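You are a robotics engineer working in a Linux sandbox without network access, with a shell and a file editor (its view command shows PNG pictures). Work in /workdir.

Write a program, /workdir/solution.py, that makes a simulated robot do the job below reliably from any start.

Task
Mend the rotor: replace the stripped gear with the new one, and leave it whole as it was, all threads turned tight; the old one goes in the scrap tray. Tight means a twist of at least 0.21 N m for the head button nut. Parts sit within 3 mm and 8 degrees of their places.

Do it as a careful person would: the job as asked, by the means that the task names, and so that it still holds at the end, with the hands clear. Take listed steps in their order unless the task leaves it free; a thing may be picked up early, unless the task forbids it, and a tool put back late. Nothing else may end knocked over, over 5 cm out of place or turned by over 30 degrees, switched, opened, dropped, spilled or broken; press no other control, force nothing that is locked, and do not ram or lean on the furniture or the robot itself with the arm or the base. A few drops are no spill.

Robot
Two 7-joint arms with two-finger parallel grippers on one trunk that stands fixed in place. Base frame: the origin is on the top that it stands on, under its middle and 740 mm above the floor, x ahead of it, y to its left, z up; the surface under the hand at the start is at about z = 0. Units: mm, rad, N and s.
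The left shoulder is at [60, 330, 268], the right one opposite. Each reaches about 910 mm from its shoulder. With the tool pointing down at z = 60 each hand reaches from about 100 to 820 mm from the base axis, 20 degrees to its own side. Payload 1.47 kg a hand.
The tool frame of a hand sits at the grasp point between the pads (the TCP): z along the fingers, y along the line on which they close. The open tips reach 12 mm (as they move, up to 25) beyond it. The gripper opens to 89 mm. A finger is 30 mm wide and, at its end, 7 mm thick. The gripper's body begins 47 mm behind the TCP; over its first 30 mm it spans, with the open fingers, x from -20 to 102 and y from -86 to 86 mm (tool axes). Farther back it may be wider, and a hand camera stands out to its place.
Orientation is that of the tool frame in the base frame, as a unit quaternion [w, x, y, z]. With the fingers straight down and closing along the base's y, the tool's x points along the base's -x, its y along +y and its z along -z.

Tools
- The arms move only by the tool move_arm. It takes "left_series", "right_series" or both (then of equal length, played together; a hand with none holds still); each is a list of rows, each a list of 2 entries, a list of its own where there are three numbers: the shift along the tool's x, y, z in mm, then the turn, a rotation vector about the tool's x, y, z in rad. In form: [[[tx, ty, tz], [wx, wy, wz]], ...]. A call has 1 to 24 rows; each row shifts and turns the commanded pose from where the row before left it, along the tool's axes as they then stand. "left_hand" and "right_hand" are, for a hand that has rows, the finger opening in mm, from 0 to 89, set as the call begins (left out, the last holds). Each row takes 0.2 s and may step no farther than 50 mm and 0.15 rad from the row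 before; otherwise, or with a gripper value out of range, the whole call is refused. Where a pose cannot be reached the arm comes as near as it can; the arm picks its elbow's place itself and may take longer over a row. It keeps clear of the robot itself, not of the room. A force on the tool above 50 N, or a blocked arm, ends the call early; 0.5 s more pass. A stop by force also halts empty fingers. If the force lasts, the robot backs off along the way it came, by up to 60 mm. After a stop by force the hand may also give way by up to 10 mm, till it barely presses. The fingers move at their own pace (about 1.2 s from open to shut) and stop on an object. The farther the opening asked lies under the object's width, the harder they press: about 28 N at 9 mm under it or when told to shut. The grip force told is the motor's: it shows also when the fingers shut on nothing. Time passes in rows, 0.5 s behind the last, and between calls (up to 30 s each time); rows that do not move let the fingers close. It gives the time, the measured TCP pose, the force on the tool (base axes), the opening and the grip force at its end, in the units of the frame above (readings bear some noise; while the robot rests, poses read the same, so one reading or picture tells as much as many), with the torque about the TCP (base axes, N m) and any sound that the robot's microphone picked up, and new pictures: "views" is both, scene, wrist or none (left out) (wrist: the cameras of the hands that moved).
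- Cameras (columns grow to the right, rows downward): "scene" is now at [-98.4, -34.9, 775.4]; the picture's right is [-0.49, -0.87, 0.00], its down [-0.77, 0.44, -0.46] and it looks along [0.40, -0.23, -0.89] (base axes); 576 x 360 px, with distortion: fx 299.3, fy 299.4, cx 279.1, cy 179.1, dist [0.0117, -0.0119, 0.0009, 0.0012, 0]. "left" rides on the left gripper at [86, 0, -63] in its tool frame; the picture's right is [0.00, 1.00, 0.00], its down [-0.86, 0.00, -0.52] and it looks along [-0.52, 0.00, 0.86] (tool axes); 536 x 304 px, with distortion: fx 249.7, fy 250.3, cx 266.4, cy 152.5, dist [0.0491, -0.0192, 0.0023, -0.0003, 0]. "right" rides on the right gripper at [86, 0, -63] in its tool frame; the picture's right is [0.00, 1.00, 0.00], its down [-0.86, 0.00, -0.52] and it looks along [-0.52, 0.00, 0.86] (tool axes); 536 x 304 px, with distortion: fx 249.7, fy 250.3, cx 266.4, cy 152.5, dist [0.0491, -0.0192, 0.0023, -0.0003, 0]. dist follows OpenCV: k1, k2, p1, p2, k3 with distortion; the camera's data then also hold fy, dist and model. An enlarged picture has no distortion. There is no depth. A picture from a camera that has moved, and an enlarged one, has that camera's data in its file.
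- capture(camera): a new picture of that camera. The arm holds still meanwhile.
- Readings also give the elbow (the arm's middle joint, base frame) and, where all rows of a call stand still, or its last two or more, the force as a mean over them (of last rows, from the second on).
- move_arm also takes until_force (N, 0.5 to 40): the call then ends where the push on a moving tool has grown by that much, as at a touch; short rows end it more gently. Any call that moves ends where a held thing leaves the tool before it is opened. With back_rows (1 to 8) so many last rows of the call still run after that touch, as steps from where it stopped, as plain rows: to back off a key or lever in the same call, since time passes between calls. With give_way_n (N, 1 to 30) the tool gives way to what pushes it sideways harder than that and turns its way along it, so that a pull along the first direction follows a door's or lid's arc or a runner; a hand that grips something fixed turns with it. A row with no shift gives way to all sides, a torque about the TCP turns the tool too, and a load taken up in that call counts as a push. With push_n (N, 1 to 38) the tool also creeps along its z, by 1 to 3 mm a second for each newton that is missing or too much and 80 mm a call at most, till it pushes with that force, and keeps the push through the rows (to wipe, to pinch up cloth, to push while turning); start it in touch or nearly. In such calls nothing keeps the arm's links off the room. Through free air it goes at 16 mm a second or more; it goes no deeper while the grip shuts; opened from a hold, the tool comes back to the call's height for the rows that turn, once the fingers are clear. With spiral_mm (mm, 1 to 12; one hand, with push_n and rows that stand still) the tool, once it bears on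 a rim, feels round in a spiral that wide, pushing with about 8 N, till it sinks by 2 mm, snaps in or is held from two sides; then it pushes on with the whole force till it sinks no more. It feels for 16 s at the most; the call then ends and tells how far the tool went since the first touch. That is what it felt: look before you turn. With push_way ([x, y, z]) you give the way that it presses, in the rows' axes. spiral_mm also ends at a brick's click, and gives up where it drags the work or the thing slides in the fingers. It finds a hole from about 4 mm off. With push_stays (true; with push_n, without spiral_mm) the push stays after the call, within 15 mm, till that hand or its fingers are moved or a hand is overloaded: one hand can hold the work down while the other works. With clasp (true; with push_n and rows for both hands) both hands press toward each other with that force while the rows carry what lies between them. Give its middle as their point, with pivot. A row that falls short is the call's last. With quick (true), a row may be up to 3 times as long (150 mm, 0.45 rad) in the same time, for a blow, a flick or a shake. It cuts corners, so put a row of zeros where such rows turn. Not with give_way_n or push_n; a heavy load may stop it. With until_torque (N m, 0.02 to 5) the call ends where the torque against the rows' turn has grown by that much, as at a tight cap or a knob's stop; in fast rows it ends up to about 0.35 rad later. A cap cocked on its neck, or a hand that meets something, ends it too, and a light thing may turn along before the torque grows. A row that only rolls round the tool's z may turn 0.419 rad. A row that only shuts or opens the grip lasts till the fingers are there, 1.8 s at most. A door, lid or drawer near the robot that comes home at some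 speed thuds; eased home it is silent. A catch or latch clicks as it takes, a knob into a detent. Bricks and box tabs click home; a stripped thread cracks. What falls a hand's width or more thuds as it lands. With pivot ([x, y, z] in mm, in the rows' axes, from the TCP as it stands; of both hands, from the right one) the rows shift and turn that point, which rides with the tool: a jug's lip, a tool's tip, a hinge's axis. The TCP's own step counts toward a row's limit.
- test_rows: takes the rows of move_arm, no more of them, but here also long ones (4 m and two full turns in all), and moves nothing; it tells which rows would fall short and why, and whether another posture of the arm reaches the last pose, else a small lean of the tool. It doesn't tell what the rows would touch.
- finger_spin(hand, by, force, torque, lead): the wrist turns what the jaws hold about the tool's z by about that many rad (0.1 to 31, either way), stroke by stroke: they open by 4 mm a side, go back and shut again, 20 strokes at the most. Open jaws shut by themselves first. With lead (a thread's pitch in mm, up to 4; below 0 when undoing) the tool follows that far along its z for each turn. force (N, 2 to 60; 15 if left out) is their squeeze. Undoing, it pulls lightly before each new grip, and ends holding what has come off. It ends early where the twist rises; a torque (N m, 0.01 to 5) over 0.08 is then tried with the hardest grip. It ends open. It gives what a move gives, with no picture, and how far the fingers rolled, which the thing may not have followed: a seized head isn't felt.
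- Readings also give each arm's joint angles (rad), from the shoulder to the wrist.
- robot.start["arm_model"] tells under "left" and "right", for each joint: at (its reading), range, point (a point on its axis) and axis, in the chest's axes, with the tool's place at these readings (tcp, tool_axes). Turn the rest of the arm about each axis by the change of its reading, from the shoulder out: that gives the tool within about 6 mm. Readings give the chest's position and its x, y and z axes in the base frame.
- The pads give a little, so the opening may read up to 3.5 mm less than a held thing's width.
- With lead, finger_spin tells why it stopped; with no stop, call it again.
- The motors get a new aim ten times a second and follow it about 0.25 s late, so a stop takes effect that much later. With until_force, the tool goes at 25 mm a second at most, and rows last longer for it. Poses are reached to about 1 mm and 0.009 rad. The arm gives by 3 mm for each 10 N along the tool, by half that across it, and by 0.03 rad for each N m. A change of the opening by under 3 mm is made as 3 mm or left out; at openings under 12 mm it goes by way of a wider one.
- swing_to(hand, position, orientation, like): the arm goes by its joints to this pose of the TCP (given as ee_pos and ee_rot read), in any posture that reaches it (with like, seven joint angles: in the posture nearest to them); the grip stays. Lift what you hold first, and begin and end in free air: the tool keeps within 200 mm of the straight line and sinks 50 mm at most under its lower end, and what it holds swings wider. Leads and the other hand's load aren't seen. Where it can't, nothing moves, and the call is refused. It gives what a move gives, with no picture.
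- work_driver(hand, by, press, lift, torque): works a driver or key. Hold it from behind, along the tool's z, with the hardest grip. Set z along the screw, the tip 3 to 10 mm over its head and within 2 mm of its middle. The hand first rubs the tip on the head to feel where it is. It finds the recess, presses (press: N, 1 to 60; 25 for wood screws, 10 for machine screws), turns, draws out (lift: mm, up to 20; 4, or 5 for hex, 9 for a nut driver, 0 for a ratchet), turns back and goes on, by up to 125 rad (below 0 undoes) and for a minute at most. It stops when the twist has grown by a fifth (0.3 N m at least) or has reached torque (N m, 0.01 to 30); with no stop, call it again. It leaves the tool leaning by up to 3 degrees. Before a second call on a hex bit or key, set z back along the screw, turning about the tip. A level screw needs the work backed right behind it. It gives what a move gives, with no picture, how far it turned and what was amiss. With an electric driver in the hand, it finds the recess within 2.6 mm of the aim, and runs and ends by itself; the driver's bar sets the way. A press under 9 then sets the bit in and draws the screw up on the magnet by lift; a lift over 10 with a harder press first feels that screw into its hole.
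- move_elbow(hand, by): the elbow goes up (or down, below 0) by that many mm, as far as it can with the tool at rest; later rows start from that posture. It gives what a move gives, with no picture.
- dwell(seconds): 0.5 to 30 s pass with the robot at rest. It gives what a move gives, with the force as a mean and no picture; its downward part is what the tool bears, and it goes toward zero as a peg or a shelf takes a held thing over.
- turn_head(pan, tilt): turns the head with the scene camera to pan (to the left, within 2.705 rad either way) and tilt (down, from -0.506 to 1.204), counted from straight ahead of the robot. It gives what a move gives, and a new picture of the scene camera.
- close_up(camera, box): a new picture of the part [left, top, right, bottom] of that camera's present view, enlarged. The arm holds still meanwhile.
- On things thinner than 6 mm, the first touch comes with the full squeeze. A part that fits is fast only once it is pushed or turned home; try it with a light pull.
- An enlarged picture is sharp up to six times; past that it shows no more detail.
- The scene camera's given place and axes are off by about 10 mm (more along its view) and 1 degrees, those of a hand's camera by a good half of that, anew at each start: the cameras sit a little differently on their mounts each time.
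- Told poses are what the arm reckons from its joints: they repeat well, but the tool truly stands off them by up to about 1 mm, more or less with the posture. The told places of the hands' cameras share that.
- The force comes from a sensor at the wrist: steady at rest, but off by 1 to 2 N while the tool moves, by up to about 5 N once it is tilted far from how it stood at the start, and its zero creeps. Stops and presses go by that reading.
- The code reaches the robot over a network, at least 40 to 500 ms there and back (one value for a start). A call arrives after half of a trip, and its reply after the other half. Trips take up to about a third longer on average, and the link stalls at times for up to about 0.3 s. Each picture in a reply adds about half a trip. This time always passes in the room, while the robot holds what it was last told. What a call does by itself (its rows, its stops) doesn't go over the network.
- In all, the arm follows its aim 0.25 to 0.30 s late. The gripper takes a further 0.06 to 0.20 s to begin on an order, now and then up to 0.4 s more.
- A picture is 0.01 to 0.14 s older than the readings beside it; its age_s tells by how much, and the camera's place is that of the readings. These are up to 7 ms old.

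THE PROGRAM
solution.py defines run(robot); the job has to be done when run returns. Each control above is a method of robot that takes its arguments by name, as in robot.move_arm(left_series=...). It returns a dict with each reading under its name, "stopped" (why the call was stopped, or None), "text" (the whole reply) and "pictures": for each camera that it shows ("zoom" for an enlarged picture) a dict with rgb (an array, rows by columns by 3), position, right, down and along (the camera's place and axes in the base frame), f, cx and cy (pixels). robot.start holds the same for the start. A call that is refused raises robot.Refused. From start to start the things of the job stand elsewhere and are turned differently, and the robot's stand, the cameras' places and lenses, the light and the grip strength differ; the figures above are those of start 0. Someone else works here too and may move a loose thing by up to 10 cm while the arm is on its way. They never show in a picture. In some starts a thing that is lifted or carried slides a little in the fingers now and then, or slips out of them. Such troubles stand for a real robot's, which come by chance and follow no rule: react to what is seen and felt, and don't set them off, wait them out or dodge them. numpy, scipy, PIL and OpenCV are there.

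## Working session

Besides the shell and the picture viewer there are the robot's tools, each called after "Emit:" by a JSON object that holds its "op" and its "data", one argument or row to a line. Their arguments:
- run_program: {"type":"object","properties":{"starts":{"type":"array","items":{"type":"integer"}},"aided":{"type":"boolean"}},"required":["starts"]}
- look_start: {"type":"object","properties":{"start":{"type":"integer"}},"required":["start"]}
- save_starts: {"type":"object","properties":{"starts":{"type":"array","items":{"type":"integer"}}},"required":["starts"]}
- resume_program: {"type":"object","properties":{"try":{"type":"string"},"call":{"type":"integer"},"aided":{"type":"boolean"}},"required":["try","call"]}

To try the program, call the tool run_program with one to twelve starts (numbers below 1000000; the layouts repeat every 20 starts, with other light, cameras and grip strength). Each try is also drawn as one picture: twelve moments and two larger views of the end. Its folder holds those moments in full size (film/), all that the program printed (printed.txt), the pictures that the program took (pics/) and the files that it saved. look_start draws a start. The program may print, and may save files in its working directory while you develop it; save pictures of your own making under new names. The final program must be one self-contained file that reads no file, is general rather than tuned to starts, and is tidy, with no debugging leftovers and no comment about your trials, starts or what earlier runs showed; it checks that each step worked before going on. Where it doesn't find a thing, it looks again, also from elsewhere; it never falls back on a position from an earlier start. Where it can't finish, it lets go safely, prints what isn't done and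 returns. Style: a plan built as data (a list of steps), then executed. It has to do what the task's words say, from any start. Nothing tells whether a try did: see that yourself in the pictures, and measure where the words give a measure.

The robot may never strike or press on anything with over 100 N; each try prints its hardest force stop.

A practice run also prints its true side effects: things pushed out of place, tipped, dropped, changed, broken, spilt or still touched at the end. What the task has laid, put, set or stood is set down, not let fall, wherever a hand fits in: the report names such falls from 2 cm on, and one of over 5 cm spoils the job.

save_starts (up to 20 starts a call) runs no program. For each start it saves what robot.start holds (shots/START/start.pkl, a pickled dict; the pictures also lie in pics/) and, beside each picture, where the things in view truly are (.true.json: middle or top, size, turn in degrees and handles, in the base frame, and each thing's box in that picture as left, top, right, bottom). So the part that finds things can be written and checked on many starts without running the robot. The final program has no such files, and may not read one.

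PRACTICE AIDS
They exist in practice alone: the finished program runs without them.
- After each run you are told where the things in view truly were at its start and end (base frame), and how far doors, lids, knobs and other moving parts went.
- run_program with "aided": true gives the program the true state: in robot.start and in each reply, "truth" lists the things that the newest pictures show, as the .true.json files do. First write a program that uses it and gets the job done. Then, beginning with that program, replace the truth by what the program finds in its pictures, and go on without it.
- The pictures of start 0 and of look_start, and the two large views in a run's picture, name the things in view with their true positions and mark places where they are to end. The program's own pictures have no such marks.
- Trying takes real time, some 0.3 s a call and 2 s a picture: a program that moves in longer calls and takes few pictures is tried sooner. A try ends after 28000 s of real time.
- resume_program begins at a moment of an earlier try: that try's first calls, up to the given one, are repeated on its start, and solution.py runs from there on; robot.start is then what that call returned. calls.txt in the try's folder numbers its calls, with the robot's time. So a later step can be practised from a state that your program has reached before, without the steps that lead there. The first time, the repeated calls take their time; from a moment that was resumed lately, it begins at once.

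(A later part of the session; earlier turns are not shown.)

Emit:
{"op": "run_program", "data": {
  "starts": [80,81,82,83,84,85,87,88,89,90,91,93],
  "aided": true
}}

```text
start 80: the program ran to its end; ended at 850 s after 481 calls; force stops 0; side effects: none; picture: runs/042_start80/film.png
truly, at the start (base frame, mm): mast stand middle [282.0, -247.0, 88.0], turned -72.0 degrees; tail drive gear middle [282.0, -247.0, 39.0], turned -72.0 degrees; new gear middle [198.0, -52.0, 20.0], turned -43.0 degrees; bearing bridge middle [294.0, -243.0, 96.0], turned -72.0 degrees; swashplate middle [294.0, -244.0, 105.0], turned -72.0 degrees; swash driver middle [282.0, -247.0, 124.0], turned -72.0 degrees; rotor hub middle [282.0, -247.0, 145.0], turned -72.0 degrees; head button nut middle [282.0, -247.0, 163.0], turned -72.0 degrees; stripped gear middle [282.0, -247.0, 54.0], turned -72.0 degrees; scrap top [317.0, -430.0, 13.0], turned -90.0 degrees; scrap tray middle [317.0, -430.0, 22.0], turned -90.0 degrees; rotor leaflet middle [553.0, -145.0, 133.0], turned -93.0 degrees
truly, at the end (base frame, mm): mast stand middle [282.0, -248.0, 88.0], turned -72.0 degrees; tail drive gear middle [282.0, -248.0, 39.0], turned -72.0 degrees; new gear middle [282.0, -248.0, 54.0], turned -72.0 degrees; bearing bridge middle [295.0, -244.0, 96.0], turned -72.0 degrees; swashplate middle [294.0, -244.0, 105.0], turned -72.0 degrees; swash driver middle [282.0, -248.0, 124.0], turned -72.0 degrees; rotor hub middle [283.0, -248.0, 145.0], turned -72.0 degrees; head button nut middle [282.0, -248.0, 163.0], turned 36.0 degrees; stripped gear middle [317.0, -430.0, 24.0], turned -135.0 degrees; scrap top [317.0, -430.0, 13.0], turned -90.0 degrees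; scrap tray middle [317.0, -430.0, 22.0], turned -90.0 degrees; grey kit board middle [287.0, -170.0, 11.0], turned -90.0 degrees; rotor leaflet middle [553.0, -145.0, 133.0], turned -93.0 degrees
The nut is tight at 0.29 N m.
The rotor is mended.
t 850.0 calls 481 pics 91

start 81: the program ran to its end; ended at 829 s after 454 calls; force stops 0; side effects: none; picture: runs/042_start81/film.png
truly, at the start (base frame, mm): mast stand middle [301.0, -149.0, 88.0], turned -146.0 degrees; tail drive gear middle [301.0, -149.0, 39.0], turned -146.0 degrees; new gear middle [131.0, 58.0, 18.0], turned 106.0 degrees; bearing bridge middle [308.0, -159.0, 96.0], turned -146.0 degrees; swashplate middle [308.0, -159.0, 105.0], turned -146.0 degrees; swash driver middle [301.0, -149.0, 124.0], turned -146.0 degrees; rotor hub middle [301.0, -149.0, 145.0], turned -146.0 degrees; head button nut middle [301.0, -149.0, 163.0], turned -146.0 degrees; stripped gear middle [301.0, -149.0, 54.0], turned -146.0 degrees; scrap top [314.0, -401.0, 13.0], turned -90.0 degrees; scrap tray middle [314.0, -401.0, 22.0], turned -90.0 degrees; rotor leaflet middle [548.0, -120.0, 133.0], turned -92.0 degrees; grey kit board middle [286.0, -141.0, 11.0], turned -90.0 degrees
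truly, at the end (base frame, mm): mast stand middle [302.0, -149.0, 88.0], turned -146.0 degrees; tail drive gear middle [302.0, -149.0, 39.0], turned -146.0 degrees; new gear middle [302.0, -149.0, 54.0], turned -146.0 degrees; bearing bridge middle [309.0, -160.0, 96.0], turned -146.0 degrees; swashplate middle [309.0, -159.0, 105.0], turned -146.0 degrees; swash driver middle [302.0, -149.0, 124.0], turned -146.0 degrees; rotor hub middle [302.0, -149.0, 145.0], turned -147.0 degrees; head button nut middle [302.0, -149.0, 163.0], turned -47.0 degrees; stripped gear middle [314.0, -401.0, 24.0], turned 45.0 degrees; scrap top [314.0, -401.0, 13.0], turned -90.0 degrees; scrap tray middle [314.0, -401.0, 22.0], turned -90.0 degrees; grey kit board middle [286.0, -141.0, 11.0], turned -90.0 degrees; rotor leaflet middle [548.0, -120.0, 133.0], turned -92.0 degrees
The nut is tight at 0.33 N m.
The rotor is mended.
t 828.5 calls 454 pics 91

start 82: the program ran to its end; ended at 803 s after 441 calls; force stops 0; side effects: none; picture: runs/042_start82/film.png
truly, at the start (base frame, mm): mast stand middle [270.0, -166.0, 88.0], turned -87.0 degrees; tail drive gear middle [270.0, -166.0, 39.0], turned -87.0 degrees; new gear middle [171.0, -7.0, 20.0], turned -94.0 degrees; bearing bridge middle [282.0, -165.0, 96.0], turned -87.0 degrees; swashplate middle [282.0, -165.0, 105.0], turned -87.0 degrees; swash driver middle [270.0, -166.0, 124.0], turned -87.0 degrees; rotor hub middle [270.0, -166.0, 145.0], turned -87.0 degrees; head button nut middle [270.0, -166.0, 163.0], turned -87.0 degrees; stripped gear middle [270.0, -166.0, 54.0], turned -87.0 degrees; scrap top [320.0, -400.0, 13.0], turned -90.0 degrees; rotor leaflet middle [554.0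, -130.0, 133.0], turned -91.0 degrees; grey kit board middle [290.0, -140.0, 11.0], turned -90.0 degrees; scrap tray middle [320.0, -400.0, 22.0], turned -90.0 degrees
truly, at the end (base frame, mm): mast stand middle [270.0, -166.0, 88.0], turned -87.0 degrees; tail drive gear middle [270.0, -166.0, 39.0], turned -87.0 degrees; new gear middle [270.0, -166.0, 54.0], turned -147.0 degrees; bearing bridge middle [283.0, -166.0, 96.0], turned -87.0 degrees; swashplate middle [282.0, -165.0, 105.0], turned -87.0 degrees; swash driver middle [270.0, -166.0, 124.0], turned -87.0 degrees; rotor hub middle [270.0, -166.0, 145.0], turned -87.0 degrees; head button nut middle [270.0, -166.0, 163.0], turned 10.0 degrees; stripped gear middle [321.0, -399.0, 24.0], turned -135.0 degrees; scrap top [320.0, -400.0, 13.0], turned -90.0 degrees; scrap tray middle [320.0, -400.0, 22.0], turned -90.0 degrees; rotor leaflet middle [554.0, -130.0, 133.0], turned -91.0 degrees; grey kit board middle [290.0, -140.0, 11.0], turned -90.0 degrees
The nut is tight at 0.32 N m.
The rotor is mended.
t 803.0 calls 441 pics 91

start 83: the program ran to its end; ended at 871 s after 452 calls; force stops 0; side effects: none; picture: runs/042_start83/film.png
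truly, at the start (base frame, mm): mast stand middle [268.0, -181.0, 88.0], turned -75.0 degrees; tail drive gear middle [268.0, -181.0, 39.0], turned -75.0 degrees; new gear middle [154.0, 25.0, 20.0], turned 33.0 degrees; bearing bridge middle [280.0, -177.0, 96.0], turned -75.0 degrees; swashplate middle [279.0, -178.0, 105.0], turned -75.0 degrees; swash driver middle [268.0, -181.0, 124.0], turned -75.0 degrees; rotor hub middle [268.0, -181.0, 145.0], turned -75.0 degrees; head button nut middle [268.0, -181.0, 163.0], turned -75.0 degrees; stripped gear middle [268.0, -181.0, 54.0], turned -75.0 degrees; scrap top [320.0, -400.0, 13.0], turned -90.0 degrees; rotor leaflet middle [555.0, -123.0, 133.0], turned -91.0 degrees; scrap tray middle [320.0, -400.0, 22.0], turned -90.0 degrees; grey kit board middle [290.0, -140.0, 11.0], turned -90.0 degrees
truly, at the end (base frame, mm): mast stand middle [268.0, -181.0, 88.0], turned -75.0 degrees; tail drive gear middle [268.0, -181.0, 39.0], turned -75.0 degrees; new gear middle [268.0, -180.0, 54.0], turned -15.0 degrees; bearing bridge middle [280.0, -177.0, 96.0], turned -75.0 degrees; swashplate middle [279.0, -178.0, 105.0], turned -75.0 degrees; swash driver middle [268.0, -181.0, 124.0], turned -75.0 degrees; rotor hub middle [268.0, -180.0, 145.0], turned -75.0 degrees; head button nut middle [268.0, -181.0, 163.0], turned 27.0 degrees; stripped gear middle [320.0, -400.0, 24.0], turned -135.0 degrees; scrap top [320.0, -400.0, 13.0], turned -90.0 degrees; scrap tray middle [320.0, -400.0, 22.0], turned -90.0 degrees; rotor leaflet middle [555.0, -123.0, 133.0], turned -91.0 degrees; grey kit board middle [290.0, -140.0, 11.0], turned -90.0 degrees
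The nut is tight at 0.32 N m.
The rotor is mended.
t 870.8 calls 452 pics 91

start 84: the program ran to its end; ended at 855 s after 459 calls; force stops 0; side effects: none; picture: runs/042_start84/film.png
truly, at the start (base frame, mm): mast stand middle [270.0, -135.0, 88.0], turned -94.0 degrees; tail drive gear middle [270.0, -135.0, 39.0], turned -94.0 degrees; new gear middle [168.0, 109.0, 20.0], turned -160.0 degrees; bearing bridge middle [282.0, -135.0, 96.0], turned -94.0 degrees; swashplate middle [282.0, -135.0, 105.0], turned -94.0 degrees; swash driver middle [270.0, -135.0, 124.0], turned -94.0 degrees; rotor hub middle [270.0, -135.0, 145.0], turned -94.0 degrees; head button nut middle [270.0, -135.0, 163.0], turned -94.0 degrees; stripped gear middle [270.0, -135.0, 54.0], turned -94.0 degrees; scrap top [320.0, -350.0, 13.0], turned -90.0 degrees; rotor leaflet middle [556.0, -68.0, 133.0], turned -88.0 degrees; scrap tray middle [320.0, -350.0, 22.0], turned -90.0 degrees; grey kit board middle [290.0, -90.0, 11.0], turned -90.0 degrees
truly, at the end (base frame, mm): mast stand middle [269.0, -134.0, 88.0], turned -93.0 degrees; tail drive gear middle [269.0, -134.0, 39.0], turned -94.0 degrees; new gear middle [269.0, -134.0, 54.0], turned 145.0 degrees; bearing bridge middle [282.0, -135.0, 96.0], turned -94.0 degrees; swashplate middle [281.0, -135.0, 105.0], turned -93.0 degrees; swash driver middle [269.0, -134.0, 124.0], turned -94.0 degrees; rotor hub middle [269.0, -134.0, 145.0], turned -94.0 degrees; head button nut middle [269.0, -134.0, 163.0], turned 5.0 degrees; stripped gear middle [320.0, -351.0, 24.0], turned -135.0 degrees; scrap top [320.0, -350.0, 13.0], turned -90.0 degrees; scrap tray middle [320.0, -350.0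, 22.0], turned -90.0 degrees; grey kit board middle [290.0, -90.0, 11.0], turned -90.0 degrees; rotor leaflet middle [556.0, -68.0, 133.0], turned -88.0 degrees; field tray middle [95.0, 580.0, 15.0], turned 0.0 degrees
set_aside swashplate: the swashplate touched down too early
The nut is tight at 0.30 N m.
The rotor is mended.
t 855.2 calls 459 pics 94

start 85: the program ran to its end; ended at 841 s after 455 calls; force stops 0; side effects: none; picture: runs/042_start85/film.png
truly, at the start (base frame, mm): mast stand middle [271.0, -179.0, 88.0], turned -74.0 degrees; tail drive gear middle [271.0, -179.0, 39.0], turned -74.0 degrees; new gear middle [149.0, 24.0, 20.0], turned 99.0 degrees; bearing bridge middle [283.0, -175.0, 96.0], turned -74.0 degrees; swashplate middle [282.0, -175.0, 105.0], turned -74.0 degrees; swash driver middle [271.0, -179.0, 124.0], turned -74.0 degrees; rotor hub middle [271.0, -179.0, 145.0], turned -74.0 degrees; head button nut middle [271.0, -179.0, 163.0], turned -74.0 degrees; stripped gear middle [271.0, -179.0, 54.0], turned -74.0 degrees; scrap top [315.0, -402.0, 13.0], turned -89.0 degrees; scrap tray middle [315.0, -402.0, 22.0], turned -89.0 degrees; rotor leaflet middle [544.0, -122.0, 133.0], turned -91.0 degrees
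truly, at the end (base frame, mm): mast stand middle [271.0, -179.0, 88.0], turned -74.0 degrees; tail drive gear middle [271.0, -179.0, 39.0], turned -74.0 degrees; new gear middle [271.0, -179.0, 54.0], turned 46.0 degrees; bearing bridge middle [283.0, -175.0, 96.0], turned -74.0 degrees; swashplate middle [282.0, -175.0, 105.0], turned -74.0 degrees; swash driver middle [271.0, -179.0, 124.0], turned -74.0 degrees; rotor hub middle [271.0, -178.0, 145.0], turned -75.0 degrees; head button nut middle [271.0, -179.0, 163.0], turned 26.0 degrees; stripped gear middle [313.0, -402.0, 24.0], turned -134.0 degrees; scrap top [315.0, -402.0, 13.0], turned -89.0 degrees; scrap tray middle [315.0, -402.0, 22.0], turned -89.0 degrees; rotor leaflet middle [544.0, -122.0, 133.0], turned -91.0 degrees; grey kit board middle [280.0, -143.0, 11.0], turned -89.0 degrees
The nut is tight at 0.31 N m.
The rotor is mended.
t 840.8 calls 455 pics 91

start 87: the program ran to its end; ended at 831 s after 459 calls; force stops 0; side effects: none; picture: runs/042_start87/film.png
truly, at the start (base frame, mm): mast stand middle [299.0, -160.0, 88.0], turned -128.0 degrees; tail drive gear middle [299.0, -160.0, 39.0], turned -128.0 degrees; new gear middle [139.0, 61.0, 19.0], turned 12.0 degrees; bearing bridge middle [308.0, -168.0, 96.0], turned -128.0 degrees; swashplate middle [308.0, -167.0, 105.0], turned -128.0 degrees; swash driver middle [299.0, -160.0, 124.0], turned -128.0 degrees; rotor hub middle [299.0, -160.0, 145.0], turned -128.0 degrees; head button nut middle [299.0, -160.0, 163.0], turned -128.0 degrees; stripped gear middle [299.0, -160.0, 54.0], turned -128.0 degrees; scrap top [314.0, -419.0, 13.0], turned -90.0 degrees; rotor leaflet middle [540.0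, -159.0, 133.0], turned -91.0 degrees; grey kit board middle [284.0, -159.0, 11.0], turned -90.0 degrees; scrap tray middle [314.0, -419.0, 22.0], turned -90.0 degrees
truly, at the end (base frame, mm): mast stand middle [298.0, -160.0, 88.0], turned -129.0 degrees; tail drive gear middle [298.0, -160.0, 39.0], turned -128.0 degrees; new gear middle [298.0, -160.0, 54.0], turned -68.0 degrees; bearing bridge middle [308.0, -167.0, 96.0], turned -128.0 degrees; swashplate middle [308.0, -167.0, 105.0], turned -128.0 degrees; swash driver middle [299.0, -160.0, 124.0], turned -128.0 degrees; rotor hub middle [299.0, -160.0, 145.0], turned -129.0 degrees; head button nut middle [298.0, -160.0, 163.0], turned -31.0 degrees; stripped gear middle [313.0, -419.0, 24.0], turned -135.0 degrees; scrap top [314.0, -419.0, 13.0], turned -90.0 degrees; scrap tray middle [314.0, -419.0, 22.0], turned -90.0 degrees; rotor leaflet middle [540.0, -159.0, 133.0], turned -91.0 degrees; grey kit board middle [284.0, -159.0, 11.0], turned -90.0 degrees
The nut is tight at 0.29 N m.
The rotor is mended.
t 830.5 calls 459 pics 91

start 88: the program ran to its end; ended at 829 s after 444 calls; force stops 0; side effects: none; picture: runs/042_start88/film.png
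truly, at the start (base frame, mm): mast stand middle [259.0, -170.0, 88.0], turned -98.0 degrees; tail drive gear middle [259.0, -170.0, 39.0], turned -98.0 degrees; new gear middle [147.0, 46.0, 20.0], turned 144.0 degrees; bearing bridge middle [271.0, -172.0, 96.0], turned -98.0 degrees; swashplate middle [271.0, -171.0, 105.0], turned -98.0 degrees; swash driver middle [259.0, -170.0, 124.0], turned -98.0 degrees; rotor hub middle [259.0, -170.0, 145.0], turned -98.0 degrees; head button nut middle [259.0, -170.0, 163.0], turned -98.0 degrees; stripped gear middle [259.0, -170.0, 54.0], turned -98.0 degrees; rotor leaflet middle [544.0, -51.0, 133.0], turned -89.0 degrees; scrap tray middle [320.0, -400.0, 22.0], turned -90.0 degrees; grey kit board middle [290.0, -140.0, 11.0], turned -90.0 degrees
truly, at the end (base frame, mm): mast stand middle [259.0, -170.0, 88.0], turned -98.0 degrees; tail drive gear middle [259.0, -170.0, 39.0], turned -97.0 degrees; new gear middle [259.0, -169.0, 54.0], turned 143.0 degrees; bearing bridge middle [271.0, -171.0, 96.0], turned -98.0 degrees; swashplate middle [271.0, -172.0, 105.0], turned -97.0 degrees; swash driver middle [259.0, -170.0, 124.0], turned -98.0 degrees; rotor hub middle [259.0, -170.0, 145.0], turned -98.0 degrees; head button nut middle [259.0, -170.0, 163.0], turned 7.0 degrees; stripped gear middle [320.0, -400.0, 24.0], turned -135.0 degrees; scrap top [320.0, -400.0, 13.0], turned -90.0 degrees; scrap tray middle [320.0, -400.0, 22.0], turned -90.0 degrees; grey kit board middle [290.0, -140.0, 11.0], turned -90.0 degrees; rotor leaflet middle [544.0, -51.0, 133.0], turned -89.0 degrees
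The nut is tight at 0.31 N m.
The rotor is mended.
t 829.2 calls 444 pics 91

start 89: the program ran to its end; ended at 835 s after 472 calls; force stops 0; side effects: none; picture: runs/042_start89/film.png
truly, at the start (base frame, mm): mast stand middle [294.0, -157.0, 88.0], turned -76.0 degrees; tail drive gear middle [294.0, -157.0, 39.0], turned -76.0 degrees; new gear middle [144.0, 51.0, 20.0], turned -123.0 degrees; bearing bridge middle [306.0, -154.0, 96.0], turned -76.0 degrees; swashplate middle [305.0, -154.0, 105.0], turned -76.0 degrees; swash driver middle [294.0, -157.0, 124.0], turned -76.0 degrees; rotor hub middle [294.0, -157.0, 145.0], turned -76.0 degrees; head button nut middle [294.0, -157.0, 163.0], turned -76.0 degrees; stripped gear middle [294.0, -157.0, 54.0], turned -76.0 degrees; scrap top [311.0, -402.0, 13.0], turned -90.0 degrees; rotor leaflet middle [550.0, -193.0, 133.0], turned -90.0 degrees; grey kit board middle [282.0, -142.0, 11.0], turned -90.0 degrees; scrap tray middle [311.0, -402.0, 22.0], turned -90.0 degrees
truly, at the end (base frame, mm): mast stand middle [294.0, -157.0, 88.0], turned -76.0 degrees; tail drive gear middle [294.0, -157.0, 39.0], turned -76.0 degrees; new gear middle [293.0, -157.0, 54.0], turned -136.0 degrees; bearing bridge middle [306.0, -154.0, 96.0], turned -75.0 degrees; swashplate middle [306.0, -154.0, 105.0], turned -75.0 degrees; swash driver middle [294.0, -156.0, 124.0], turned -75.0 degrees; rotor hub middle [294.0, -156.0, 145.0], turned -76.0 degrees; head button nut middle [294.0, -157.0, 163.0], turned 22.0 degrees; stripped gear middle [312.0, -400.0, 24.0], turned -135.0 degrees; scrap top [311.0, -402.0, 13.0], turned -90.0 degrees; scrap tray middle [311.0, -402.0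, 22.0], turned -90.0 degrees; rotor leaflet middle [550.0, -193.0, 133.0], turned -90.0 degrees; grey kit board middle [282.0, -142.0, 11.0], turned -90.0 degrees
The nut is tight at 0.32 N m.
The rotor is mended.
t 835.0 calls 472 pics 91

start 90: the program ran to its end; ended at 1077 s after 561 calls; force stops 0; side effects: none; picture: runs/042_start90/film.png
truly, at the start (base frame, mm): mast stand middle [255.0, -191.0, 88.0], turned -67.0 degrees; new gear middle [148.0, 47.0, 20.0], turned -170.0 degrees; bearing bridge middle [266.0, -186.0, 96.0], turned -67.0 degrees; swashplate middle [266.0, -186.0, 105.0], turned -67.0 degrees; swash driver middle [255.0, -191.0, 124.0], turned -67.0 degrees; rotor hub middle [255.0, -191.0, 145.0], turned -67.0 degrees; head button nut middle [255.0, -191.0, 163.0], turned -67.0 degrees; stripped gear middle [255.0, -191.0, 54.0], turned -67.0 degrees; scrap top [320.0, -400.0, 13.0], turned -90.0 degrees; rotor leaflet middle [558.0, -115.0, 133.0], turned -86.0 degrees; grey kit board middle [290.0, -140.0, 11.0], turned -90.0 degrees; scrap tray middle [320.0, -400.0, 22.0], turned -90.0 degrees
truly, at the end (base frame, mm): mast stand middle [255.0, -191.0, 88.0], turned -67.0 degrees; tail drive gear middle [255.0, -190.0, 39.0], turned -67.0 degrees; new gear middle [255.0, -191.0, 54.0], turned 173.0 degrees; bearing bridge middle [266.0, -186.0, 96.0], turned -68.0 degrees; swashplate middle [266.0, -186.0, 105.0], turned -68.0 degrees; swash driver middle [255.0, -190.0, 124.0], turned -67.0 degrees; rotor hub middle [255.0, -191.0, 145.0], turned -67.0 degrees; head button nut middle [255.0, -191.0, 163.0], turned 44.0 degrees; stripped gear middle [321.0, -398.0, 24.0], turned -135.0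 degrees; scrap top [320.0, -400.0, 13.0], turned -90.0 degrees; scrap tray middle [320.0, -400.0, 22.0], turned -90.0 degrees; grey kit board middle [290.0, -140.0, 11.0], turned -90.0 degrees; rotor leaflet middle [558.0, -115.0, 133.0], turned -86.0 degrees
set_aside driver: stopped in row 21 (right hand): the held thing left the tool; the commanded pose is now the measured one
set_aside driver: the driver is no longer where it was
set_aside driver: stopped in row 4 (right hand): the held thing left the tool; the commanded pose is now the measured one
The nut is tight at 0.32 N m.
The rotor is mended.
t 1076.9 calls 561 pics 126

start 91: the program ran to its end; ended at 1002 s after 575 calls; force stops 0; side effects: none; picture: runs/042_start91/film.png
truly, at the start (base frame, mm): mast stand middle [305.0, -140.0, 88.0], turned -85.0 degrees; tail drive gear middle [305.0, -140.0, 39.0], turned -85.0 degrees; new gear middle [140.0, 61.0, 19.0], turned 170.0 degrees; bearing bridge middle [317.0, -139.0, 96.0], turned -85.0 degrees; swashplate middle [317.0, -139.0, 105.0], turned -85.0 degrees; swash driver middle [305.0, -140.0, 124.0], turned -85.0 degrees; rotor hub middle [305.0, -140.0, 145.0], turned -85.0 degrees; head button nut middle [305.0, -140.0, 163.0], turned -85.0 degrees; stripped gear middle [305.0, -140.0, 54.0], turned -85.0 degrees; scrap top [320.0, -400.0, 13.0], turned -90.0 degrees; rotor leaflet middle [557.0, -134.0, 133.0], turned -90.0 degrees; grey kit board middle [290.0, -140.0, 11.0], turned -90.0 degrees; scrap tray middle [320.0, -400.0, 22.0], turned -90.0 degrees
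truly, at the end (base frame, mm): mast stand middle [305.0, -140.0, 88.0], turned -85.0 degrees; tail drive gear middle [305.0, -140.0, 39.0], turned -85.0 degrees; new gear middle [305.0, -140.0, 54.0], turned 155.0 degrees; bearing bridge middle [317.0, -139.0, 96.0], turned -85.0 degrees; swashplate middle [317.0, -139.0, 105.0], turned -85.0 degrees; swash driver middle [305.0, -140.0, 124.0], turned -86.0 degrees; rotor hub middle [305.0, -139.0, 145.0], turned -86.0 degrees; head button nut middle [305.0, -140.0, 163.0], turned 107.0 degrees; stripped gear middle [320.0, -400.0, 24.0], turned -135.0 degrees; scrap top [320.0, -400.0, 13.0], turned -90.0 degrees; scrap tray middle [320.0, -400.0, 22.0], turned -90.0 degrees; rotor leaflet middle [557.0, -134.0, 133.0], turned -90.0 degrees; grey kit board middle [290.0, -140.0, 11.0], turned -90.0 degrees
set_aside nut: stopped in row 12 (right hand): the held thing left the tool; the commanded pose is now the measured one
set_aside collar: the collar has slipped from the fingers
mount swashplate: the swashplate is no longer where it was
The nut is tight at 0.32 N m.
The rotor is mended.
t 1002.4 calls 575 pics 125

start 93: the program ran to its end; ended at 819 s after 443 calls; force stops 0; side effects: none; picture: runs/042_start93/film.png
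truly, at the start (base frame, mm): mast stand middle [280.0, -182.0, 88.0], turned -111.0 degrees; tail drive gear middle [280.0, -182.0, 39.0], turned -111.0 degrees; new gear middle [139.0, 4.0, 18.0], turned 4.0 degrees; bearing bridge middle [292.0, -187.0, 96.0], turned -111.0 degrees; swashplate middle [291.0, -187.0, 105.0], turned -111.0 degrees; swash driver middle [280.0, -182.0, 124.0], turned -111.0 degrees; rotor hub middle [280.0, -182.0, 145.0], turned -111.0 degrees; head button nut middle [280.0, -182.0, 163.0], turned -111.0 degrees; stripped gear middle [280.0, -182.0, 54.0], turned -111.0 degrees; scrap top [320.0, -400.0, 13.0], turned -90.0 degrees; rotor leaflet middle [555.0, -164.0, 133.0], turned -88.0 degrees; scrap tray middle [320.0, -400.0, 22.0], turned -90.0 degrees; grey kit board middle [290.0, -140.0, 11.0], turned -90.0 degrees
truly, at the end (base frame, mm): mast stand middle [281.0, -182.0, 88.0], turned -111.0 degrees; tail drive gear middle [281.0, -182.0, 39.0], turned -111.0 degrees; new gear middle [281.0, -182.0, 54.0], turned -50.0 degrees; bearing bridge middle [292.0, -187.0, 96.0], turned -111.0 degrees; swashplate middle [292.0, -187.0, 105.0], turned -112.0 degrees; swash driver middle [280.0, -182.0, 124.0], turned -110.0 degrees; rotor hub middle [281.0, -182.0, 145.0], turned -111.0 degrees; head button nut middle [281.0, -182.0, 163.0], turned -8.0 degrees; stripped gear middle [320.0, -400.0, 24.0], turned -135.0 degrees; scrap top [320.0, -400.0, 13.0], turned -90.0 degrees; scrap tray middle [320.0, -400.0, 22.0], turned -90.0 degrees; rotor leaflet middle [555.0, -164.0, 133.0], turned -88.0 degrees; grey kit board middle [290.0, -140.0, 11.0], turned -90.0 degrees; field tray middle [95.0, 530.0, 15.0], turned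 0.0 degrees
The nut is tight at 0.30 N m.
The rotor is mended.
t 819.4 calls 443 pics 91
```

```bash
cd /workdir; r=042_start84; N=$(grep -n "RAISED" runs/$r/log.txt | head -1 | cut -d: -f1); sed -n "$((N-26)),$((N+40))p" runs/$r/log.txt | grep -v "pic \|close_up\|out of reach" | sed 's/^ *//; s/  */ /g' | cut -c1-210
```

```text
#118 t239.1 move_ n3 d[ 0.2 0. 117. ] w[ 0. 0. -0.] {'until_force': 5} p[268.8,-134.8,123.8] F[-0.1,-0.1,-0.2] Mz0.01 gap57.9/0.0 q[1.1,-0.5,-0.3,2.8,-0.2,0.8,1.0] 
#119 t241.9 move_ n8 d[0. 0. 0.] w[0. 0. 0.] {'give_way_n': 2,'right_hand': 33.0} p[268.8,-134.8,123.9] F[-0.1,-0.3,0.3] Mz0.01 gap44.2/28.1 q[1.1,-0.5,-0.3,2.8,-0.2,0.8,1.0] 
> draw_off
#120 t245.9 move_ n2 d[ -0.2 0.2 -83. ] w[-0. -0. 0.] {'until_force': 9} p[268.6,-134.1,207.2] F[0.0,-0.1,-1.0] Mz0.01 gap44.2/27.3 q[1.0,-0.7,-0.3,2.7,-0.2,1.1,1.0] 
~ swashplate [ 269. -134.2 176. -94. ] tilt 0
< draw_off held swashplate [ 269.2 -133.8 175.8 -93.7 0. ] err [ 0.2 0.3 -0.2] 0.3
< take_off held swashplate [ 269.2 -133.8 175.8 -93.7 0. ] err [ 0.2 0.3 -0.2] 0.3
< get_hold held swashplate [ 269.2 -133.8 175.8 -93.7 0. ] err [ 0.2 0.3 -0.2] 0.3
> free_spot swashplate
#121 t245.9 test_rows cpu1.7
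< free_spot [318. 116. 9. -89.8 0. ] held swashplate [ 269.2 -133.8 175.8 -93.7 0. ] err [-0.8 0.3 -0.2] 0.3
> set_down [318. 116. 9. -89.8 0. ]
> carry_to [317.4 115.7 83.4 -0. 179.8]
#122 t248.7 move_ n1 d[0 0 0] w[0 0 0] {'hand': 'right','by': 200} p[268.7,-134.1,207.0] F[0.0,0.0,-0.9] Mz0.01 gap44.2/28.2 q[1.0,-0.7,-0.3,2.7,-0.2,1.1,1.0] 
#123 t253.7 move_ n20 d[ 39.8 -252.3 122.9] w[-0. 0. -0.07] p[316.9,116.0,82.1] F[0.0,-0.1,-0.9] Mz0.0 gap44.2/27.7 q[1.2,0.4,-0.2,2.0,0.1,0.8,1.0] 
~ swashplate [318. 116. 51. -90.] tilt 0
#124 t254.5 move_ n1 d[-0. 0. -0.5] w[ 0. 0. -0.] p[316.8,115.8,83.1] F[0.0,-0.1,-0.8] Mz0.0 gap44.2/28.3 q[1.2,0.3,-0.2,2.0,0.1,0.8,1.0] 
< carry_to held swashplate [317.4 116.1 51.7 -89.7 0.1] err [-0.6 0.1 -0.3] 0.3
> check_hold
fit 6s/1p agree 0.92 d[ 0.5 -0.2 0.8] w[-0. 0. -0.] -> [317.3 115.6 52.4 -89.7 0.1]
< check_hold True held swashplate [317.4 116.1 51.7 -89.7 0.1] err [-0.6 0.1 -0.3] 0.3
#126 t257.1 move_ n10 d[ 0.1 -0.2 73. ] w[-0. -0. 0.] {'until_force': 2.5} p[317.6,116.7,51.5] F[0.3,-0.2,-0.1] Mz0.01 gap44.2/28.1 q[1.2,0.4,-0.2,2.1,0.1,0.7,1.0] STOP stopped in row 1 (right hand): the force 
~ swashplate [319. 116. 20. -90.] tilt 0
RAISED Trouble('the swashplate touched down too early')
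RAISED Trouble('the swashplate touched down too early')
> recover swashplate
#127 t258.6 move_ n4 d[0. 0. 0.] w[0. 0. 0.] p[316.9,116.0,51.8] F[0.2,-0.1,-0.2] Mz0.0 gap44.2/27.4 q[1.2,0.4,-0.2,2.1,0.1,0.7,1.0] 
DRIFT swashplate [ 0.5 0.3 -10.7] tilt -0 yaw -0
#128 t261.3 move_ n10 d[ -0. 0.4 -188.5] w[ 0. 0. -0.] p[317.2,115.9,240.0] F[0.2,0.1,-1.0] Mz0.01 gap44.2/27.7 q[1.2,0.1,-0.2,1.8,0.0,1.2,1.0] 
~ swashplate [318. 116. 209. -90.] tilt 0
DRIFT swashplate [ 0.2 0.2 -11.5] tilt -0 yaw -0
> look_round
#129 t263.1 move_ n6 d[ -54.2 187.2 -161.1] w[0. 0.37 0. ] p[238.0,-70.9,390.9] F[1.2,-0.3,-0.8] Mz0.02 gap44.2/27.8 q[1.3,-0.7,-0.0,2.2,-0.4,1.5,1.3] 
~ swashplate [245. -71. 354. -90.] tilt 21
DRIFT swashplate [-7.5 0.5 -5.6] tilt -0 yaw -0
#130 t264.0 move_ n1 d[ 0.4 -0. -0. ] w[ 0. 0. -0.] p[238.3,-70.5,391.3] F[1.1,-0.3,-0.6] Mz0.02 gap44.2/28.1 q[1.3,-0.7,-0.0,2.2,-0.4,1.5,1.3] 
DRIFT swashplate [-7.6 0.8 -6.2] tilt -0 yaw -0
> spot driver
fit 3s/2p agree 0.76 d[ 1. -0.1 -0.3] w[ 0. 0. -1.7] -> [337.1 188.3 8.7 163.9 0. ]
fit 3s/2p agree 0.46 d[ 1.4 -1.2 0.1] w[ 0. 0. -0.1] -> [343.7 62.6 9.1 58.3 0. ]
fit 3s/2p agree 0.16 d[-4.9 -2.7 0.1] w[ 0. 0. -2.5] -> [ 265.1 -218.7 9.1 -2.5 0. ]
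< spot [337.1 188.3 8.7 163.9 0. ] held swashplate [254.3 -70.2 351.9 -89.8 21.4] err [ 9.3 0.8 -3.1] 0.2
> spot hub
fit 11s/2p agree 0.97 d[-3.5 -0.8 -1.1] w[ 0. 0. -2.4] -> [371.1 68.5 7.9 60.1 0. ]
fit 11s/2p agree 0.26 d[-1.4 1.9 -0.2] w[ 0. 0. -2.1] -> [325.7 -10.3 8.8 60.5 0. ]
fit 11s/2p agree 0.41 d[ 0.8 -0.9 -0.1] w[ 0. 0. -0.1] -> [417.2 152.3 8.9 62.4 0. ]
< spot [ 371.1 68.5 7.9 -119.9 0. ] held swashplate [254.3 -70.2 351.9 -89.8 21.4] err [ 9.3 0.8 -3.1] 0.2
> spot new gear
fit 9s/2p agree 0.99 d[ 1.2 -1.4 1.4] w[0. 0. 1.] -> [167.6 109.1 10.4 20.5 0. ]
fit 9s/2p agree 0.23 d[ 0.3 0.3 -0.4] w[0. 0. 0.5] -> [190.2 90.3 8.6 20. 0. ]
fit 9s/2p agree 0.25 d[-0.1 -0.9 -0.3] w[0. 0. 0.4] -> [172.2 139.1 8.7 19.9 0. ]
< spot [167.6 109.1 10.4 20.5 0. ] held swashplate [254.3 -70.2 351.9 -89.8 21.4] err [ 9.3 0.8 -3.1] 0.2
> spot nut
fit 3s/2p agree 1.00 d[ 0.3 -2.1 -0.5] w[0. 0. 0.1] -> [328.3 87.9 8.5 0.1 0. ]
< spot [ 328.3 87.9 8.5 -120.1 0. ] held swashplate [254.3 -70.2 351.9 -89.8 21.4] err [ 9.3 0.8 -3.1] 0.2
> spot tray
fit 1s/2p agree 0.75 d[ 0.4 -3.6 -2.3] w[ 0. 0. -0.1] -> [ 318.4 -351.6 6.7 -0.1 0. ]
fit 1s/2p agree 0.39 d[ 0.4 -4.8 -1.1] w[ 0. 0. -0.1] -> [ 318.4 -330.8 7.9 -0.1 0. ]
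fit 1s/2p agree 0.74 d[ 0.5 15.3 -2.9] w[ 0. 0. -0.1] -> [ 318.5 -354.7 6.1 -0.1 0. ]
< spot [ 318.4 -351.6 6.7 -0.1 0. ] held swashplate [254.3 -70.2 351.9 -89.8 21.4] err [ 9.3 0.8 -3.1] 0.2
```

```bash
cd /workdir; r=042_start90; grep -nE "RAISED|< identify|< locate driver|~.*driver|DRIFT driver|< still_there" runs/$r/log.txt | sed 's/  */ /g' | cut -c1-190 | head -50
```

```text
1: ~ stand [ 255. -191. 9. -67.] tilt 0; new gear [ 148. 47. -2. -170.] tilt 11; bridge [ 254.5 -190.9 79. -67. ] tilt 0; swashplate [ 255. -190.7 93. -67. ] tilt 0; driver [ 255. -191. 117.
166: < still_there True [ 379.2 164.4 9. -119.7 0. ] err [-0.8 0.4 0. ] -0.0
213: < still_there True [ 390.4 55. 9. -104.8 0. ] err [0.4 0. 0. ] 0.2
231: ~ driver [ 254. -191. 176. -67.] tilt 0
243: ~ driver [ 319. 66. 9. -121.] tilt 0
244: DRIFT driver [-36. 17.1 39.2] tilt -0 yaw 8
245: RAISED Trouble('stopped in row 21 (right hand): the held thing left the tool; the commanded pose is now the measured one')
246: RAISED Trouble('stopped in row 21 (right hand): the held thing left the tool; the commanded pose is now the measured one')
247: RAISED Trouble('stopped in row 21 (right hand): the held thing left the tool; the commanded pose is now the measured one')
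250: DRIFT driver [-36. 17.1 39.1] tilt -0 yaw 8
320: < identify driver [ 319.7 66. 9. -120.6 0. ] err [0.7 0. 0. ] 0.4 T0
380: ~ driver [ 318. 69. 9. -120.] tilt 0
383: ~ driver [ 302. 117. 9. -125.] tilt 0
386: < still_there False [ 319.3 66.1 9. -120.6 0. ] err [ 17.3 -50.9 0. ] 4.4
387: RAISED Trouble('the driver is no longer where it was')
388: RAISED Trouble('the driver is no longer where it was')
389: RAISED Trouble('the driver is no longer where it was')
392: ~ driver [ 299. 125. 9. -125.] tilt 0
456: < identify driver [ 299.2 125.1 9. -125.1 0. ] err [0.2 0.1 0. ] -0.1 T0
520: < still_there True [ 299.6 125. 9. -125.1 0. ] err [0.6 0. 0. ] -0.1
527: < still_there True [ 299.6 125. 9. -125.1 0. ] err [0.6 0. 0. ] -0.1
530: ~ driver [ 300. 124. 29. -125.] tilt 0
539: ~ driver [ 329. 136. 9. -133.] tilt 0
540: DRIFT driver [-7.3 -2.6 42.7] tilt -0 yaw 2
541: RAISED Trouble('stopped in row 4 (right hand): the held thing left the tool; the commanded pose is now the measured one')
542: RAISED Trouble('stopped in row 4 (right hand): the held thing left the tool; the commanded pose is now the measured one')
543: RAISED Trouble('stopped in row 4 (right hand): the held thing left the tool; the commanded pose is now the measured one')
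546: DRIFT driver [-7.3 -2.6 42.6] tilt -0 yaw 2
609: < identify driver [ 329. 136.6 9. -133.1 0. ] err [0. 0.6 0. ] -0.1 T0
672: < still_there True [ 328.7 136.6 9. -133. 0. ] err [-0.3 0.6 0. ] 0.0
679: < still_there True [ 328.7 136.6 9. -133. 0. ] err [-0.3 0.6 0. ] 0.0
682: ~ driver [ 329. 136. 28. -133.] tilt 0
691: ~ driver [ 337. 139. 52. -135.] tilt 0
699: ~ driver [ 336. 139. 9. -135.] tilt 0
707: < still_there True [ 336.1 139.1 9. -135. 0. ] err [0.1 0.1 0. ] 0.0
750: < still_there True [383.6 -64.2 9. -29.9 0. ] err [0.6 0.2 0. ] 0.1
799: < still_there True [ 305.8 20.6 9. -104.8 0. ] err [-0.1 0.4 0. ] 0.2
843: < still_there True [ 355. -142.9 9. 14.5 0. ] err [0. 0.1 0. ] -0.0
904: < still_there True [ 320.8 -398.4 13. -134.6 0. ] err [-0.2 -0.4 0. ] -0.0
983: < still_there True [149.7 47.2 8.4 10.5 10.1] err [ 1.7 0.2 10.4] 0.5
990: < still_there True [149.7 47.2 8.4 10.5 10.1] err [ 1.7 0.2 10.4] 0.5
1068: < still_there True [ 355.6 -143.1 9. 14.9 0. ] err [ 0.6 -0.1 0. ] 0.0
1075: < still_there True [ 355.6 -143.1 9. 14.9 0. ] err [ 0.6 -0.1 0. ] 0.0
1149: < still_there True [ 306. 20.6 9. -104.6 0. ] err [0.1 0.4 0. ] 0.4
1156: < still_there True [ 306. 20.6 9. -104.6 0. ] err [0.1 0.4 0. ] 0.4
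1231: < still_there True [383.4 -64.2 9. -28.9 0. ] err [0.4 0.2 0. ] 1.1
1238: < still_there True [383.4 -64.2 9. -28.9 0. ] err [0.4 0.2 0. ] 1.1
1312: < still_there True [ 336.4 139.1 9. -135. 0. ] err [0.4 0.1 0. ] 0.0
1319: < still_there True [ 336.4 139.1 9. -135. 0. ] err [0.4 0.1 0. ] 0.0
1322: ~ driver [ 336. 138. 29. -135.] tilt 0
```

```bash
cd /workdir; cat runs/0{26,28,33,38,42}_*/printed.txt | grep -v "^t \|is tight\|is mended" | sed 's/row [0-9]*/row N/; s/\(nut\|hub\|driver\|swashplate\|bridge\|collar\|old gear\|new gear\)/X/g' | cut -c1-110 | sort | uniq -c | sort -rn; grep -l "too early" runs/*/printed.txt; grep -h -B8 "RAISED Trouble('the .* touched down too early" runs/0{28,33,38}_*/log.txt | grep -E "until_force|DRIFT|~" | sed 's/  */ /g' | cut -c1-160
```

```text
      9 set_aside X: stopped in row N (right hand): the held thing left the tool; the commanded pose is now the measur
      9 mount X: stopped in row N (right hand): the held thing left the tool; the commanded pose is now the measured o
      8 mount X: the X is no longer where it was
      7 set_aside X: the X has slipped from the fingers
      6 set_aside X: the X did not come to stand where it should
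      5 set_aside X: the X is nowhere to be seen
      5 mount X: the X is nowhere to be seen
      3 start_thread X: stopped in row N (right hand): the held thing left the tool; the commanded pose is now the mea
      3 set_aside X: the X touched down too early
      2 scrap X: the X has slipped from the fingers
      1 start_thread X: the X is no longer where it was
      1 set_aside X: the X is no longer where it was
      1 mount X: the fingers met something beside the X
      1 mount X: the X has slipped from the fingers
      1 Not done: set_aside X; set_aside X; scrap X; mount X; mount X; mount X; mount X; mount X; mount X; start_threa
      1 Not done: set_aside X; scrap X; mount X; mount X; mount X; mount X; mount X; mount X; start_thread X; screw_do
      1 Not done: mount X; mount X; mount X; mount X; mount X; mount X; start_thread X; screw_down X; tighten X; inspe
runs/038_start17/printed.txt
runs/038_start64/printed.txt
runs/042_start84/printed.txt
 #140 t271.9 move_ n2 d[ 0.2 0.2 73. ] w[ 0. -0. -0.] {'until_force': 2.5} p[368.8,-162.7,41.6] F[-0.2,0.0,-1.2] Mz-0.02 gap29.9/27.9 q[0.7,0.0,-0.2,2.7,0.0,0.5
 ~ bridge [ 358.9 -196.8 11. -105. ] tilt 2
 DRIFT bridge [-1.1 -0.6 3.5] tilt 2 yaw 0
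 #125 t247.1 move_ n2 d[ 0.4 -0.4 73. ] w[ 0. 0. -0.] {'until_force': 2.5} p[316.4,115.7,48.7] F[0.2,0.1,-0.1] Mz0.0 gap44.2/28.0 q[0.9,0.4,0.1,2.1,-0.1,0.7,1.1
 ~ swashplate [317. 116. 18. -90.] tilt 0; nut [339. 83. 9. -56.] tilt 2
```

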